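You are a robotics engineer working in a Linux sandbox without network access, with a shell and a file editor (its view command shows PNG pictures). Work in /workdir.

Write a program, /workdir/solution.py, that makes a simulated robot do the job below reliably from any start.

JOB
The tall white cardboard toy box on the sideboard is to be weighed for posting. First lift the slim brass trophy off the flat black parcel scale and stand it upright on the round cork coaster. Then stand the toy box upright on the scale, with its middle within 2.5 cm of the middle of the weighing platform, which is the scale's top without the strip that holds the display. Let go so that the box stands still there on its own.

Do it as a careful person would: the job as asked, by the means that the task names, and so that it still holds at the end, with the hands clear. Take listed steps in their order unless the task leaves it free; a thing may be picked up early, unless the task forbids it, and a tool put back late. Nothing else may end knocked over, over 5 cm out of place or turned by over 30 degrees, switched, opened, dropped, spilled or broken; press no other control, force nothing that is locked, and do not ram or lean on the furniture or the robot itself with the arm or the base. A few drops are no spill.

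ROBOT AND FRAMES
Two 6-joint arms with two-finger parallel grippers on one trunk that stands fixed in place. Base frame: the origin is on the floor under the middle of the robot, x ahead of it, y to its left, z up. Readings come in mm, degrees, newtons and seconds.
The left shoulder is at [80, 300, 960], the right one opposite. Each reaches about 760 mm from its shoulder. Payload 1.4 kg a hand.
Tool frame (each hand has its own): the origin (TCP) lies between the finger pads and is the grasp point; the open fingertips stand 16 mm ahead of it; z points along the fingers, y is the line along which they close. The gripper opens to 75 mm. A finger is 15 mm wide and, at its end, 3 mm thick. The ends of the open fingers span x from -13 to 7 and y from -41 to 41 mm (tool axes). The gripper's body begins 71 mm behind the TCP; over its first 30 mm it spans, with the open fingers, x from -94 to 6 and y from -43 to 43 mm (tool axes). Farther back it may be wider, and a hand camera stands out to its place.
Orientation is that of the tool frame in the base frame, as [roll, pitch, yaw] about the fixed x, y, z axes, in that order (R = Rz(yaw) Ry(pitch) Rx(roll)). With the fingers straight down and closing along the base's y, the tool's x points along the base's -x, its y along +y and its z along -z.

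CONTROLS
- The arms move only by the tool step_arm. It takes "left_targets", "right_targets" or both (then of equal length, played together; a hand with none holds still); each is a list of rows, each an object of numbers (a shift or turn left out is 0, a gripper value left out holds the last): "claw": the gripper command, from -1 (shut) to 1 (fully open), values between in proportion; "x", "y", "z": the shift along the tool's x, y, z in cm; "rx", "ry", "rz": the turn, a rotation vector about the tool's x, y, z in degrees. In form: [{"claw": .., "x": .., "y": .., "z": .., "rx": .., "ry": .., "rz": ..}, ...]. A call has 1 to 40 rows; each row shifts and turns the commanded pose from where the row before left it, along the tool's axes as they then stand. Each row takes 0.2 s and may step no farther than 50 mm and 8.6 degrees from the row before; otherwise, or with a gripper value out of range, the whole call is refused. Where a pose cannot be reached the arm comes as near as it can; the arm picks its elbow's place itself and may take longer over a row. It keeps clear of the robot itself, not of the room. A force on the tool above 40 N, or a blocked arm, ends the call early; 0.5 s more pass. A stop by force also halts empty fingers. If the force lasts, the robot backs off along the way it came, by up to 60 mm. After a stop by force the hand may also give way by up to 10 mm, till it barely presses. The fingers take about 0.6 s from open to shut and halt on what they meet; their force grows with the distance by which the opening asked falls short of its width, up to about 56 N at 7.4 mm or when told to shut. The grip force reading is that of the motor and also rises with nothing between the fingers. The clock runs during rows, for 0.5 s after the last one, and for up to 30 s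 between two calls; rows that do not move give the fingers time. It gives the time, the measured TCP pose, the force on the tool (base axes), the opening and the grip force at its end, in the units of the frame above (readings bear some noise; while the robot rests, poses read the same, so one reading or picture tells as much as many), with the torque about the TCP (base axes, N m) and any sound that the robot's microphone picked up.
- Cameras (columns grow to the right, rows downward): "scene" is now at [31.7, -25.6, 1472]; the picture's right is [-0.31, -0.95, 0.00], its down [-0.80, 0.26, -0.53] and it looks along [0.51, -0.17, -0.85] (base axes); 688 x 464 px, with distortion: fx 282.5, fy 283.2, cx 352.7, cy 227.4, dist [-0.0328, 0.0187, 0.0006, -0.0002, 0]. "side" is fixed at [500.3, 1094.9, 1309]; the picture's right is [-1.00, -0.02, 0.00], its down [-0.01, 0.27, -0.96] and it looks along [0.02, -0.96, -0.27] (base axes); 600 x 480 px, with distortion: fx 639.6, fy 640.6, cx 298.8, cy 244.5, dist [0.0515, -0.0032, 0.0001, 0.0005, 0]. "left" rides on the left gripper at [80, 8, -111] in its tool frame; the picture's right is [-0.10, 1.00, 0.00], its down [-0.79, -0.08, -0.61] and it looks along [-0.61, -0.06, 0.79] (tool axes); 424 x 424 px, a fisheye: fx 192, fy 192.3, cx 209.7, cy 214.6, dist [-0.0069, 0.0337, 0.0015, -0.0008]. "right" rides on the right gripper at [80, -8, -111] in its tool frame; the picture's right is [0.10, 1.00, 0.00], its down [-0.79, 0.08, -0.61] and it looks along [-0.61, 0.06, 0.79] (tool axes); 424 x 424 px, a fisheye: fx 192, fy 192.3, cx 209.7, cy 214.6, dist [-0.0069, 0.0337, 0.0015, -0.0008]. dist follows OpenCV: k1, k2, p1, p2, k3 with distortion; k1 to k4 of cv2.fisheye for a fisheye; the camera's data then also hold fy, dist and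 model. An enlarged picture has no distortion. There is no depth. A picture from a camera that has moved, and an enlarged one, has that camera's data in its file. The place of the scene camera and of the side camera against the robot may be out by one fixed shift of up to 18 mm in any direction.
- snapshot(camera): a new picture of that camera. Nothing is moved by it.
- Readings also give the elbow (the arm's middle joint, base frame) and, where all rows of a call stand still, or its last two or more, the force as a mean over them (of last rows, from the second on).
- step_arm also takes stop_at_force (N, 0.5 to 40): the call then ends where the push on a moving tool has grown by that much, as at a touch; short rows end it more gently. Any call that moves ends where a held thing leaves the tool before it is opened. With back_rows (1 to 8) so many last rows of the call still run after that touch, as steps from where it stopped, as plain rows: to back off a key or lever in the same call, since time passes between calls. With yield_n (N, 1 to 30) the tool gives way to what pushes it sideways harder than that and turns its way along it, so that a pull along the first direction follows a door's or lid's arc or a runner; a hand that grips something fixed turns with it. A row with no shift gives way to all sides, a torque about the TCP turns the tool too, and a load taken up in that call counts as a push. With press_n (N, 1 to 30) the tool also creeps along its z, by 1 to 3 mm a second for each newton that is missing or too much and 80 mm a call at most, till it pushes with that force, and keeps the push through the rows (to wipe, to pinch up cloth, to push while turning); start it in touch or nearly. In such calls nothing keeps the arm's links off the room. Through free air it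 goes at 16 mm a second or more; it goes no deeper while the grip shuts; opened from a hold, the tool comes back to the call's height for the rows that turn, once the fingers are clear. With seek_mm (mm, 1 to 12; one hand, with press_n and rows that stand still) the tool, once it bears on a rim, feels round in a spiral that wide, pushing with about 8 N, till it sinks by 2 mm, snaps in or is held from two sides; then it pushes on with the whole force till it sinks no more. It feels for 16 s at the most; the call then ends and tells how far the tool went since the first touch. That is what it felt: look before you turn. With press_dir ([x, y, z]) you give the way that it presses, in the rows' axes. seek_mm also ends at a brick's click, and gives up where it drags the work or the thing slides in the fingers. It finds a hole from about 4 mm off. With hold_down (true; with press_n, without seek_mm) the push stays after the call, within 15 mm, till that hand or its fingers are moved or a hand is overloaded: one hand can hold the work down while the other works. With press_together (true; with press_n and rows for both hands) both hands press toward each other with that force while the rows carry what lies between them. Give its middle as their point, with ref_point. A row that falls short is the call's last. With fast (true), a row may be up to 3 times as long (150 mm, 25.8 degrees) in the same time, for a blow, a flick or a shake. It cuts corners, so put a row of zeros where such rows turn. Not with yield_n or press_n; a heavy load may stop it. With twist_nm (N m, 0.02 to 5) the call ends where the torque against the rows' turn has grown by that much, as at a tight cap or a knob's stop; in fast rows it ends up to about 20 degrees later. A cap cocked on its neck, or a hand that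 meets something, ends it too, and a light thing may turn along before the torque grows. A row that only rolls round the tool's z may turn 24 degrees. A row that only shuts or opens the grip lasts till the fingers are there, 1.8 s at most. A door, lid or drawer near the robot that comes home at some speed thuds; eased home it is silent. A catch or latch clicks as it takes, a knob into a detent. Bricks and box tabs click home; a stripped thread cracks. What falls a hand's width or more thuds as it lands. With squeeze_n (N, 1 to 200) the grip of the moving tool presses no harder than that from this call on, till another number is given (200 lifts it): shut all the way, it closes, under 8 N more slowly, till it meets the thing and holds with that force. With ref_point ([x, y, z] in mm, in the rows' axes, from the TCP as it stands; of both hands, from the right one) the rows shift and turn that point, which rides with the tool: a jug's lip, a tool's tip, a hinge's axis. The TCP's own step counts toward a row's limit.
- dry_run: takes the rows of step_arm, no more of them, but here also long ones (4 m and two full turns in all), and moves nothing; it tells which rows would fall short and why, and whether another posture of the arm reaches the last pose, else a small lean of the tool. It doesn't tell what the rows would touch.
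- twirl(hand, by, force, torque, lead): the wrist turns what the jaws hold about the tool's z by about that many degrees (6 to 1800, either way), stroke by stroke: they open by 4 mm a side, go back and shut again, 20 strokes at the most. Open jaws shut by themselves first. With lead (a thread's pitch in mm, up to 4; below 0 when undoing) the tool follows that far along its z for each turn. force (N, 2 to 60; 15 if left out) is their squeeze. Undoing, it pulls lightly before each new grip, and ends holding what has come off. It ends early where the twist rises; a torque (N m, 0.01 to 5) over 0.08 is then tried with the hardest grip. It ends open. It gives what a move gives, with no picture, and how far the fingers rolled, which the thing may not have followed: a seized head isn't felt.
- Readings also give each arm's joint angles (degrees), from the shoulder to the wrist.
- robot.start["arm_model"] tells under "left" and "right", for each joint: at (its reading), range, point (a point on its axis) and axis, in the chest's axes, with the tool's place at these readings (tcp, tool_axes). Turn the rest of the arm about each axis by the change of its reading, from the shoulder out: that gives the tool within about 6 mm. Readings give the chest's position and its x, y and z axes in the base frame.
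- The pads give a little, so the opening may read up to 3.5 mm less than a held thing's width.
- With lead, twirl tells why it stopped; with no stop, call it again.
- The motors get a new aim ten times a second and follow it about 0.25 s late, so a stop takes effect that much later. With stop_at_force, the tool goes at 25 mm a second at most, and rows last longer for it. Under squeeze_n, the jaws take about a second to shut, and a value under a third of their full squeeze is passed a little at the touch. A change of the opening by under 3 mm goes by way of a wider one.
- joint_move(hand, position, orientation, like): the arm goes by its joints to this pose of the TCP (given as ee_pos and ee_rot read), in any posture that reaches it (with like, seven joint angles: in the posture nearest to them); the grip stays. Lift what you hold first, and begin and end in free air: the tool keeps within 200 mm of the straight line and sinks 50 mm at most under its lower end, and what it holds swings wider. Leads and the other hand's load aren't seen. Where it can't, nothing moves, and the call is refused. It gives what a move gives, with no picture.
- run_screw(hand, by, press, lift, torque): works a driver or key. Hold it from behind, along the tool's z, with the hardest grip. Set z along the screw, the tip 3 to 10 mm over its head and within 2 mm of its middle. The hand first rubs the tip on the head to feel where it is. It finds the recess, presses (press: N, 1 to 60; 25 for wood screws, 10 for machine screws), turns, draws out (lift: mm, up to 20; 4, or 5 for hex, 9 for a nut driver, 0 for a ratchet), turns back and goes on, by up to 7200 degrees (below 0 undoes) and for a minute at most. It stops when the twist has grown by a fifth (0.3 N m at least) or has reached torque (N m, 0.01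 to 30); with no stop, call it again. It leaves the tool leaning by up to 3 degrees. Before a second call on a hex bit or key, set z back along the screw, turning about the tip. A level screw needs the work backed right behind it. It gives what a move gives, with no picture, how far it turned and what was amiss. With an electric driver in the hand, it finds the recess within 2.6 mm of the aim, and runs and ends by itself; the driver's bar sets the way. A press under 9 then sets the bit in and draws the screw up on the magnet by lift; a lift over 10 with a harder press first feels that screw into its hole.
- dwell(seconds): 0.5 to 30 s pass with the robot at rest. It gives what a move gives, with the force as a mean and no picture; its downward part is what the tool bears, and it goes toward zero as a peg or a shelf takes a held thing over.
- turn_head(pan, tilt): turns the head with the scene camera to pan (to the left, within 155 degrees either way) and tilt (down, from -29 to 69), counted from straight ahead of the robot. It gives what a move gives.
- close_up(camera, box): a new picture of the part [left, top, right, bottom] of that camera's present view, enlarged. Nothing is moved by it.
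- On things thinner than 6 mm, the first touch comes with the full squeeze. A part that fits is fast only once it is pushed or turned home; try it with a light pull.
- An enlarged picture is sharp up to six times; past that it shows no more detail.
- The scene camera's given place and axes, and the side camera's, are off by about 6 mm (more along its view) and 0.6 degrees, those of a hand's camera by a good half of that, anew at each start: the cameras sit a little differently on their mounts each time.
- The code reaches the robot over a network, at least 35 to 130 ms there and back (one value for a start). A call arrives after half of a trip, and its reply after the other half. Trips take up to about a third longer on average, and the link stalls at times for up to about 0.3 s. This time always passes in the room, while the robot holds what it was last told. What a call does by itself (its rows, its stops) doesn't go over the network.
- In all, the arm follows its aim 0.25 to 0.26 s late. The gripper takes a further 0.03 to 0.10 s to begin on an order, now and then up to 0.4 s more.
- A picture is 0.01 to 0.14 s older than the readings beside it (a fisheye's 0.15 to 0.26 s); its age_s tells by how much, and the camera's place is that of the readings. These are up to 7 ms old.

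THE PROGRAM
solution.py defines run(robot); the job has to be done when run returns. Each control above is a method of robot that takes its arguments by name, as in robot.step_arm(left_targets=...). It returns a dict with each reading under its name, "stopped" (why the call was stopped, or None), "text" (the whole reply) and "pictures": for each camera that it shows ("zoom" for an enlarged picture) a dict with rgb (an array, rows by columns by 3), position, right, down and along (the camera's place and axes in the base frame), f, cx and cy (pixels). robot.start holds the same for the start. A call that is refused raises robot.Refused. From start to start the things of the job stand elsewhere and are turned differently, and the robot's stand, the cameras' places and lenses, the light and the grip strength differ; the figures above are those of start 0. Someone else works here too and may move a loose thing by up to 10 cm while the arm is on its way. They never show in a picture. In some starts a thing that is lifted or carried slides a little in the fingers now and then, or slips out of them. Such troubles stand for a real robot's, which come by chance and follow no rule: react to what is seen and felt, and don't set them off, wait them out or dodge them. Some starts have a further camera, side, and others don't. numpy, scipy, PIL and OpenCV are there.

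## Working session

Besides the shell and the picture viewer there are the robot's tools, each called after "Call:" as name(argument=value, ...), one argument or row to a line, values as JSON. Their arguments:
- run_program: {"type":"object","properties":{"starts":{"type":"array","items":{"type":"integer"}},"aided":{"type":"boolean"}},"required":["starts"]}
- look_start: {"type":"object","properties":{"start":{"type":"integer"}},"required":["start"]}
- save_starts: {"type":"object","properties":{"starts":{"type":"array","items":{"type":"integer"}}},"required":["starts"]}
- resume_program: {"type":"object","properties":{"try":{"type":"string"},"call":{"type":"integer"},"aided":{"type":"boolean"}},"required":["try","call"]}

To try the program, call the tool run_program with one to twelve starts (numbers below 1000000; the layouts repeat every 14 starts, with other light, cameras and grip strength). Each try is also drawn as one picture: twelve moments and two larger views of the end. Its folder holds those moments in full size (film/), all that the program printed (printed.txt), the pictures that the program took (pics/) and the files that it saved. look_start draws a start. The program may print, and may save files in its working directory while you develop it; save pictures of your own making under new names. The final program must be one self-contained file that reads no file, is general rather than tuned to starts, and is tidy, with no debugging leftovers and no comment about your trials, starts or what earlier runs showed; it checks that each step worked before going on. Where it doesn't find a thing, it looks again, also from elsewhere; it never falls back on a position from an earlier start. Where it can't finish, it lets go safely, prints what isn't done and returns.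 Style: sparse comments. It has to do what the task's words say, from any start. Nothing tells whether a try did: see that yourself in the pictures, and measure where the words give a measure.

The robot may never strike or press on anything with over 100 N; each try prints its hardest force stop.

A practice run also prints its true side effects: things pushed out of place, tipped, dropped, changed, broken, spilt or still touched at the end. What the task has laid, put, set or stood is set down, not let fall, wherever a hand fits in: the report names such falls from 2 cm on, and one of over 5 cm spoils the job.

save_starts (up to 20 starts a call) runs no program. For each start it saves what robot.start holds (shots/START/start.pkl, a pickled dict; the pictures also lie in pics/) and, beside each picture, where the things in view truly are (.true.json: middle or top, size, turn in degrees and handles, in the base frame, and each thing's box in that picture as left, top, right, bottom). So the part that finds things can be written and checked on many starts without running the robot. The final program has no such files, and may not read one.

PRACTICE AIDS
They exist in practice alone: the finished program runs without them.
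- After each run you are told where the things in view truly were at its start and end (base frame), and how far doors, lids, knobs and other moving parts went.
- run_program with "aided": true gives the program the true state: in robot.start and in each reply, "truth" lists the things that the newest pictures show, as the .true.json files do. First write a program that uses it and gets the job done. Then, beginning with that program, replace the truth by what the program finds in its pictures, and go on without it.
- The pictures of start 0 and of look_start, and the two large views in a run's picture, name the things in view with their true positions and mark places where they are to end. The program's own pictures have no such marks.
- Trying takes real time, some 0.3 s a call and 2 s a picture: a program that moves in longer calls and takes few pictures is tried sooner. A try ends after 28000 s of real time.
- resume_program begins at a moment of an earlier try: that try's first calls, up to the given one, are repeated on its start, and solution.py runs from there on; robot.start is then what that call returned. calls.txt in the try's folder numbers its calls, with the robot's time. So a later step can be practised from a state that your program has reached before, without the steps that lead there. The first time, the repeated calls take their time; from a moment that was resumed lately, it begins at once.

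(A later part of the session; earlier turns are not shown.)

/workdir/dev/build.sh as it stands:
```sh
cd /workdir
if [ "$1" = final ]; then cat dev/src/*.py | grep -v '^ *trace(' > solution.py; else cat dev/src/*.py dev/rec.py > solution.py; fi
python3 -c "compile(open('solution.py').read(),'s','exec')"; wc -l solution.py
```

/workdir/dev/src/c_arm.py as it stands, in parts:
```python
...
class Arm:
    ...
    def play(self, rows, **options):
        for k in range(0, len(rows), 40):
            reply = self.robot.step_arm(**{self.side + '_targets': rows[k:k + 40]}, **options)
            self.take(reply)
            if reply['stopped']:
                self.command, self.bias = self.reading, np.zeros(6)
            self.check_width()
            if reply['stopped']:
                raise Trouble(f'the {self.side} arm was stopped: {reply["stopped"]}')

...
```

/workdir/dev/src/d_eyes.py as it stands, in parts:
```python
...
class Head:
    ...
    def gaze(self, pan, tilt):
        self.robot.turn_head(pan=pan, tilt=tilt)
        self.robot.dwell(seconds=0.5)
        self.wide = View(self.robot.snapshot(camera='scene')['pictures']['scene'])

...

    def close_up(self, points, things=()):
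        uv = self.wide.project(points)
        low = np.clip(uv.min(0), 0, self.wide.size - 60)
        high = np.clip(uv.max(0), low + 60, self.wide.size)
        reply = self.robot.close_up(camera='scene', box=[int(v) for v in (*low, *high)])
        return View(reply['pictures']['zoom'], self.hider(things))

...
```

```bash
cd /workdir && sh dev/build.sh final && awk '{printf "%s:%s:%s ", $1,$2,$4}' runs/022_start104/calls.txt | sed 's/step_arm/S/g; s/close_up/c/g; s/snapshot/P/g' | fold -w 220; echo; ls runs/022_start104/pics | grep png | tr '\n' ' ' | cut -c1-1500; cat dev/tilefiles.py; grep -n "w [0-9]" runs/023_start104/log.txt | sed -n 8,24p | cut -c1-200
```

```text
1080 solution.py
1:3.4:S 2:6.9:S 3:8.1:turn_head 4:9.2:dwell 5:9.4:P 6:9.5:c 7:10.5:c 8:10.8:c 9:17.2:c 10:17.4:c 11:18.2:c 12:18.4:c 13:22.3:c 14:22.7:dry_run 15:25.9:S 16:26.1:P 17:26.7:c 18:28.1:S 19:29.2:S 20:29.3:P 21:29.6:c 22:31.2
:S 23:32.3:S 24:33.3:S 25:33.4:P 26:33.7:c 27:34.9:S 28:35.0:P 29:35.2:c 30:37.0:S 31:37.2:P 32:37.4:c 33:39.2:S 34:39.5:P 35:39.8:c 36:40.9:S 37:43.2:S 38:43.3:P 39:43.4:c 40:44.3:c 41:45.6:S 42:46.9:S 43:48.1:S 44:48.3
:P 45:48.5:c 46:49.3:c 47:50.6:S 48:51.9:S 49:52.9:S 50:53.1:P 51:53.2:c 52:54.1:c 53:56.6:S 54:58.1:S 55:59.7:S 56:62.4:S 57:65.6:S 58:65.8:c 59:66.0:c 60:66.3:c 61:66.7:c 62:67.1:dry_run 63:70.3:S 64:70.5:P 65:71.1:c 6
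6:72.4:S 67:73.5:S 68:73.6:P 69:73.9:c 70:75.5:S 71:76.5:S 72:76.7:P 73:76.9:c 74:78.0:S 75:78.3:P 76:78.6:c 77:80.3:S 78:80.4:P 79:80.7:c 80:82.5:S 81:83.5:S 82:83.7:P 83:83.9:c 84:85.0:S 85:87.5:S 86:87.6:P 87:87.8:c 8
8:88.7:c 89:90.2:S 90:91.4:S 91:92.7:S 92:92.8:P 93:93.0:c 94:94.0:c 95:95.3:S 96:96.5:S 97:98.6:S 98:100.0:S 99:101.7:S 100:104.4:S 101:107.7:S 102:107.8:c 103:108.0:c 104:108.3:c 105:108.5:c 106:108.9:dry_run 107:112.0
:S 108:112.2:P 109:112.8:c 110:114.2:S 111:115.2:S 112:115.4:P 113:115.7:c 114:117.4:S 115:118.5:S 116:118.6:P 117:118.9:c 118:120.0:S 119:120.2:P 120:120.4:c 121:122.2:S 122:122.3:P 123:122.6:c 124:124.3:S 125:124.4:P 1
26:124.7:c 127:125.8:S 128:128.1:S 129:128.2:P 130:128.4:c 131:129.3:c 132:130.8:S 133:132.1:S 134:133.4:S 135:133.6:P 136:133.8:c 137:134.7:c 138:136.0:S 139:137.2:S 140:138.4:S 141:139.8:S 142:141.3:S 143:144.0:S 144:1
47.2:S 145:147.4:c 146:147.6:c 147:147.9:c 148:148.1:c 149:148.5:dry_run 150:151.6:S 151:151.7:P 152:152.3:c 153:153.7:S 154:154.8:S 155:154.9:P 156:155.2:c 157:156.7:S 158:157.7:S 159:158.8:S 160:158.9:P 161:159.2:c 162
:160.3:S 163:160.4:P 164:160.7:c 165:162.4:S 166:162.6:P 167:162.8:c 168:164.6:S 169:164.7:P 170:164.9:c 171:166.0:S 172:168.5:S 173:168.6:P 174:168.8:c 175:169.7:c 176:171.1:S 177:172.4:S 178:173.6:S 179:173.7:P 180:173
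.9:c 181:174.8:c 182:176.1:S 183:177.3:S 184:178.4:S 185:178.5:P 186:178.7:c 187:179.5:c 188:180.6:S 189:180.8:P 190:181.0:c 191:181.8:c 192:184.9:S 193:186.2:S 194:186.4:P 195:186.6:c 196:187.4:c 197:189.7:S 198:189.8:P
 199:190.0:c 200:190.8:c 201:193.3:S 202:194.4:S 203:194.6:P 204:194.7:c 205:195.6:c 206:197.1:S 207:197.2:P 208:197.4:c 209:198.2:c 210:200.0:S 211:203.0:S 212:204.2:S 213:205.5:S 214:206.9:S 215:209.7:S 216:214.1:S 217
:214.2:c 218:214.5:c 219:214.8:c 220:215.0:c 221:215.3:dry_run 222:217.3:S 223:217.4:P 224:217.9:c 225:219.0:S 226:220.0:S 227:220.2:P 228:220.4:c 229:222.0:S 230:222.2:P 231:222.4:c 232:223.6:S 233:223.7:P 234:223.9:c 2
35:225.6:S 236:225.8:P 237:226.0:c 238:227.8:S 239:227.9:P 240:228.1:c 241:229.3:S 242:231.7:S 243:231.8:P 244:232.0:c 245:232.8:c 246:234.3:S 247:235.6:S 248:236.8:S 249:236.9:P 250:237.1:c 251:237.9:c 252:240.0:S 253:2
41.1:S 254:242.1:S 255:242.2:P 256:242.4:c 257:243.2:c 258:244.7:S 259:245.9:S 260:247.0:S 261:247.1:P 262:247.4:c 263:248.2:c 264:249.6:S 265:249.7:P 266:250.1:c 267:251.0:c 268:253.7:S 269:255.2:S 270:256.6:S 271:259.3
:S 272:261.7:S 273:262.0:c 274:262.3:c 275:262.5:c 276:262.9:c 277:263.1:c 278:266.7:c 279:267.0:dry_run 280:269.2:S 281:269.4:P 282:269.8:c 283:270.9:S 284:272.0:S 285:272.2:P 286:272.4:c 287:274.0:S 288:275.1:S 289:275
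.3:P 290:275.6:c 291:276.7:S 292:276.8:P 293:277.0:c 294:278.8:S 295:278.9:P 296:279.1:c 297:280.9:S 298:281.9:S 299:282.1:P 300:282.3:c 301:283.4:S 302:285.9:S 303:286.1:P 304:286.3:c 305:287.1:c 306:288.7:S 307:289.9:S
 308:291.2:S 309:291.3:P 310:291.5:c 311:292.3:c 312:293.9:S 313:294.1:P 314:294.2:c 315:295.0:c 316:296.4:S 317:297.4:S 318:297.8:P 319:297.9:c 320:298.7:c 321:300.2:S 322:301.3:S 323:301.5:P 324:301.7:c 325:302.4:c 326
:304.2:S 327:304.4:P 328:304.5:c 329:305.3:c 330:307.1:S 331:307.2:P 332:307.4:c 333:308.3:c 334:309.8:S 335:310.0:P 336:310.1:c 337:311.0:c 338:312.6:S 339:312.7:P 340:312.9:c 341:313.7:c 342:315.1:S 343:316.1:S 344:316
.2:P 345:316.4:c 346:317.2:c 347:319.0:S 348:321.1:S 349:322.3:S 350:323.7:S 351:325.2:S 352:327.8:S 353:330.9:S 354:331.0:c 355:331.3:c 356:331.5:c 357:331.8:c 
000_left.png 000_right.png 000_scene.png 000_side.png 006_scene.png 007_zoom.png 008_zoom.png 009_zoom.png 010_zoom.png 012_zoom.png 013_zoom.png 014_zoom.png 015_zoom.png 019_right.png 020_zoom.png 024_right.png 025_zoom.png 030_right.png 031_zoom.png 033_right.png 034_zoom.png 036_right.png 037_zoom.png 040_right.png 041_zoom.png 044_right.png 045_zoom.png 046_zoom.png 051_right.png 052_zoom.png 053_zoom.png 058_right.png 059_zoom.png 060_zoom.png 068_zoom.png 069_zoom.png 070_zoom.png 071_zoom.png 075_right.png 076_zoom.png 079_right.png 080_zoom.png 084_right.png 085_zoom.png 087_right.png 088_zoom.png 090_right.png 091_zoom.png 095_right.png 096_zoom.png 100_right.png 101_zoom.png 102_zoom.png 107_right.png 108_zoom.png 109_zoom.png 119_zoom.png 120_zoom.png 121_zoom.png 122_zoom.png 126_right.png 127_zoom.png 130_right.png 131_zoom.png 135_right.png 136_zoom.png 138_right.png 139_zoom.png 141_right.png 142_zoom.png 144_right.png 145_zoom.png 149_right.png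 150_zoom.png 151_zoom.png 156_right.png 157_zoom.png 158_zoom.png 167_zoom.png 168_zoom.png 169_zoom.png 170_zoom.png 174_right.png 175_zoom.png 178_right.png 179_zoom.png 183_right.png 184_zoom.png 187_right.png 188_zoom.png 190_right.png 191_zoom.png 193_right.png 194_zoom.png 197_right.png 198_zoom.png 200_zoom.png 204_right.png 205_zoom.png 206_zoom.png 211_right.png 212_zoom.png 213_zoom.png 215_right.png 216_zoom.png 217_zoom.png 220_right.png 221_zoom.png 222_zoom.png 225_right.png 226_zoom.png 227_zoom.png 230_
import sys,cv2,numpy as np
# tile.py out cols scale gamma files...
out,cols,sc,g=sys.argv[1],int(sys.argv[2]),float(sys.argv[3]),float(sys.argv[4])
ims=[]
for f in sys.argv[5:]:
    im=cv2.imread(f); im=(255*(im/255.)**g).astype(np.uint8)
    im=cv2.resize(im,None,fx=sc,fy=sc,interpolation=cv2.INTER_AREA if sc<1 else cv2.INTER_CUBIC)
    cv2.putText(im,f.split('/')[-1][:-4],(4,14),0,.45,(0,255,255),1); ims.append(im)
H=max(i.shape[0] for i in ims);W=max(i.shape[1] for i in ims)
rows=-(-len(ims)//cols); o=np.zeros((rows*H,cols*W,3),np.uint8)
for k,im in enumerate(ims):
    r,c=divmod(k,cols); o[r*H:r*H+im.shape[0],c*W:c*W+im.shape[1]]=im
cv2.imwrite(out,o)
18:  #17 still trophy  [0.68/0.64 0.82 0.80 vs truth [-10.2   2.5   6.1] tilt 0.5/0 yaw 169.0/-90.0]
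19:#18 t25.4 r n3 hand [ 516.4 -163.3 1011.1] read-cmd [-3.5 -1.  -2.3  0.2  0.6  0.2] w 75.2 g 0 F [-3.3, -1.1, 0.3]
20:#19 t26.5 r n2 hand [ 520.3 -162.4 1014.9] read-cmd [-2.3 -0.8 -0.3  0.3  0.5 -0. ] w 75.2 g 0 F [-3.3, -1.9, -0.7]
22:  #21 still trophy  [0.67/0.61 0.67 0.80 vs truth [-9.9  2.5  5.9] tilt 0.5/0 yaw 169.0/-90.0]
23:#22 t28.5 r n4 hand [ 564.6 -148.8 1018.6] read-cmd [-1.1 -0.1  3.4  0.5 -0.4  0.1] w 75.2 g 0 F [-4.2, -2.2, -1.6]
24:#23 t29.5 r n2 hand [ 564.  -149.3 1015.8] read-cmd [-0.3 -0.   4.7  0.5 -0.5  0.1] w 75.2 g 0 F [-3.4, -1.0, -1.2]
25:#24 t30.6 r n2 hand [ 563.8 -148.9 1015.5] read-cmd [ 0.4  0.5  6.3  0.5 -0.6  0.1] w 75.2 g 0 F [-0.8, -1.2, 0.4]
27:  #26 still trophy  [0.69/0.60 0.27 0.00 vs truth [-9.9  2.4  5.8] tilt 0.5/0 yaw 169.0/-90.0]
28:#27 t32.0 r n2 hand [ 564.4 -148.2 1014.4] read-cmd [ 1.   1.2  5.2  0.5 -0.6 -0. ] w 75.2 g 0 F [0.2, -0.4, 0.8]
30:  #29 still trophy  [0.69/0.60 0.27 0.00 vs truth [-10.    2.4   5.8] tilt 0.5/0 yaw 169.0/-90.0]
31:#30 t34.1 r n5 hand [ 603.9 -136.2 1013.1] read-cmd [-0.7  0.8  3.9  0.5 -0.4 -0. ] w 75.2 g 0 F [-5.0, -1.1, -0.8]
33:  #32 still trophy  [0.60/0.56 0.34 0.00 vs truth [-11.3   2.6   8.2] tilt 0.2/0 yaw 169.0/-90.0]
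34:#33 t36.1 r n5 hand [ 643.6 -124.1 1012.3] read-cmd [-1.2  0.9  3.1  0.3 -0.6 -0.1] w 75.2 g 0 F [-6.4, -1.2, -1.2]
36:  #35 still trophy  [0.65/0.64 0.61 0.00 vs truth [-10.7   2.5   7.3] tilt 0.1/0 yaw 169.0/-90.0]
37:#36 t37.6 r n2 hand [ 644.2 -123.  1013.8] read-cmd [-0.7  2.   4.7  0.3 -0.7 -0.1] w 75.2 g 0 F [-5.3, -1.3, -0.6]
38:#37 t39.9 r n3 hand [ 644.7 -123.6 1013.8] read-cmd [-0.2  1.4  4.7  0.2 -0.6 -0.2] w 39.0 g 36 F [-6.2, -1.5, 0.0]
39:  #39 sight trophy  [0.69/0.63 0.80 0.80 vs truth [-11.7   3.    6.5] tilt 0.4/0 yaw 16.7/-90.0]
```

```bash
cd /workdir && P=runs/022_start104/pics && python3 dev/tilefiles.py dev/t.png 4 0.75 0.7 $P/040_right.png $P/044_right.png $P/051_right.png $P/058_right.png $P/095_right.png $P/100_right.png $P/107_right.png $P/109_zoom.png $P/144_right.png $P/149_right.png $P/156_right.png $P/157_zoom.png; grep -n "w 3[0-9]\|w 4[0-9]" runs/023_start104/log.txt | head -20 | cut -c1-200
```

```text
38:#37 t39.9 r n3 hand [ 644.7 -123.6 1013.8] read-cmd [-0.2  1.4  4.7  0.2 -0.6 -0.2] w 39.0 g 36 F [-6.2, -1.5, 0.0]
43:#41 t42.5 r n4 hand [ 642.2 -126.3 1014.4] read-cmd [ -4.2  -1.  -11.1  -0.5   1.9  -0. ] w 39.0 g 36 F [-6.6, -1.5, -1.9] b[645, -130, 949] t0
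44:#42 t43.8 r n3 hand [ 641.9 -126.1 1014.9] read-cmd [ -7.4  -1.6 -22.9  -1.2   3.8  -0.1] w 39.0 g 35 F [-2.9, -0.9, -1.8] b[645, -130, 949] t0
45:#43 t45.0 r n3 hand [ 642.  -125.9 1015.4] read-cmd [-10.4  -2.  -34.2  -2.    5.8  -0.1] w 39.0 g 36 F [-4.9, -1.3, -3.1] b[645, -130, 949] t0
50:#47 t47.4 r n3 hand [ 641.3 -125.3 1016.1] read-cmd [ -5.9  -1.5 -44.   -1.8   6.6   0.1] w 39.0 g 35 F [6.6, 2.5, -1.6] b[645, -130, 949] t0
51:#48 t48.6 r n3 hand [ 638.2 -125.5 1021.8] read-cmd [ -5.9  -1.3 -48.5  -1.8   7.4   0.3] w 39.0 g 36 F [6.9, 2.2, -3.3] b[643, -130, 955] t0
52:#49 t49.7 r n2 hand [ 636.1 -126.7 1024.9] read-cmd [ -7.5  -2.4 -50.9  -1.9   7.9   0.2] w 39.0 g 35 F [6.5, 2.3, -2.7] b[641, -132, 958] t1
57:#53 t53.0 r n7 hand [ 607.3  -67.7 1027.9] read-cmd [ -5.8  -2.6 -48.2  -2.6   6.9  -0.1] w 39.0 g 36 F [5.8, 3.2, -3.1] b[613, -74, 961] t1
62:#57 t57.3 r n12 hand [ 552.2   46.3 1039.1] read-cmd [-10.   -6.3 -37.   -3.4   5.5  -0. ] w 38.3 g 32 F [-3.4, -2.7, -5.8] b[557, 36, 969] t5
63:#58 t58.4 r n2 hand [ 555.    50.2 1030.4] read-cmd [-10.3  -6.4 -37.7  -4.3   5.2  -0.3] w 38.3 g 33 F [-4.5, -4.0, -4.8] b[558, 40, 961] t3
64:  #60 sight trophy  [0.59/0.55 0.80 0.80 vs truth [-11.3   3.2  11.8] tilt 1.2/3 yaw 33.1/-73.0]
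65:  #60 watch trophy  [0.54/0.49 0.60 0.00 vs truth [-10.    2.9   9.4] tilt 0.9/3 yaw 33.1/-73.0]
68:#62 t62.6 r n12 hand [ 538.5  170.9 1031.2] read-cmd [ -4.1  -7.1 -37.8  -4.1   4.7  -0.4] w 38.3 g 32 F [-9.3, -10.1, -7.4] b[543, 158, 962] t4
69:#63 t63.7 r n2 hand [ 534.8  172.8 1029.4] read-cmd [ -3.7  -6.6 -38.6  -4.8   4.5   0.1] w 38.3 g 33 F [4.5, 4.1, -1.4] b[538, 160, 959] t3
70:  #65 sight trophy  [0.60/0.59 0.80 0.80 vs truth [-10.9   3.8  12.2] tilt 1.6/3 yaw 45.1/-61.0]
71:  #65 watch trophy  [0.55/0.48 0.65 0.00 vs truth [-11.3   2.4  10.1] tilt 1.3/3 yaw 45.1/-61.0]
74:#67 t66.5 r n5 hand [ 534.7  179.4 1012. ] read-cmd [ -5.5  -8.4 -37.6  -4.7   4.5   0. ] w 38.3 g 32 F [2.6, 3.0, -1.5] b[538, 167, 944] t3
75:  #69 sight trophy  [0.58/0.55 0.80 0.80 vs truth [-11.2   2.9   9.4] tilt 0.8/3 yaw 45.8/-60.0]
76:  #69 watch trophy  [0.57/0.49 0.63 0.00 vs truth [-10.7   3.1   8.3] tilt 1.3/3 yaw 45.8/-60.0]
79:#71 t69.2 r n4 hand [ 536.7  181.5 1005.1] read-cmd [ -4.   -6.8 -32.8  -4.1   3.6  -0.1] w 38.3 g 32 F [3.1, 1.5, -0.3] b[539, 169, 938] t2
```

View /workdir/dev/t.png

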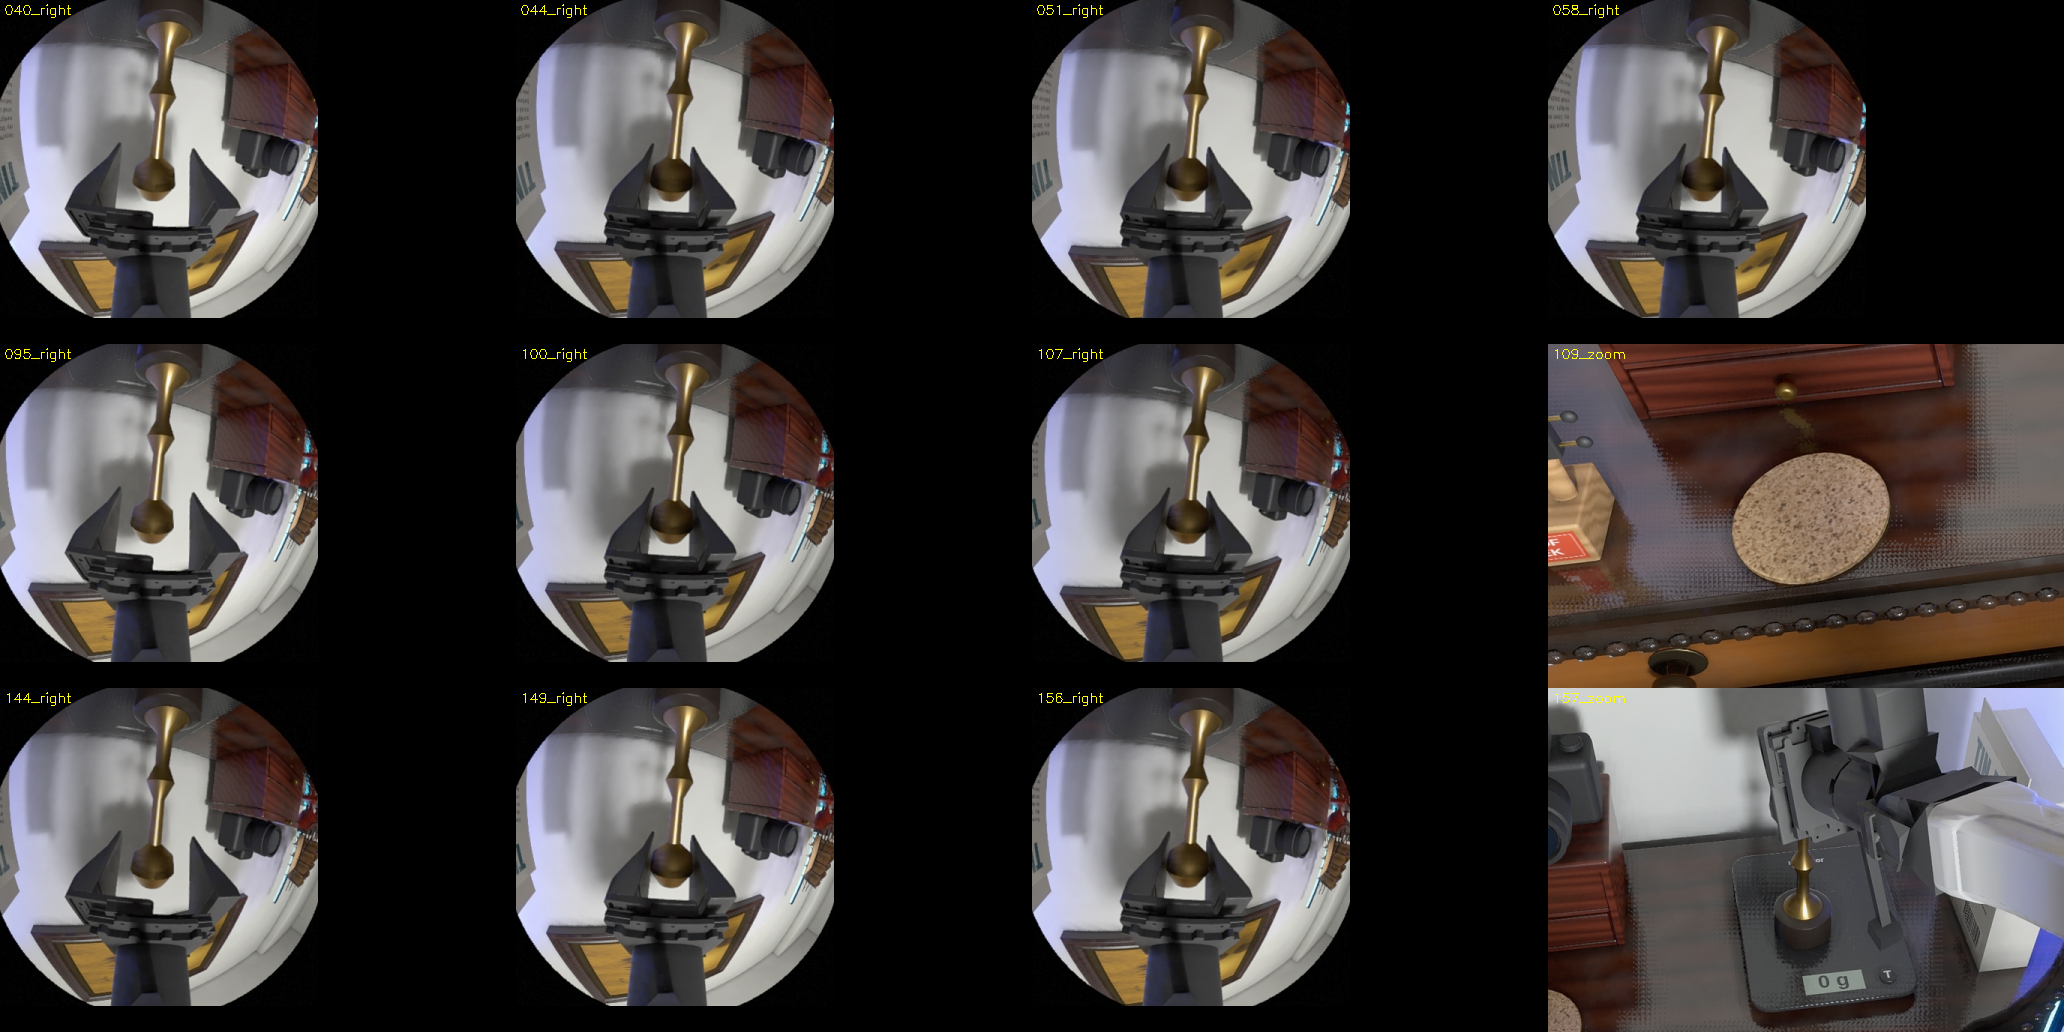

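```bash
cd /workdir && cmp solution.py dev/old/final_a.py && echo same
```

```text
same
```

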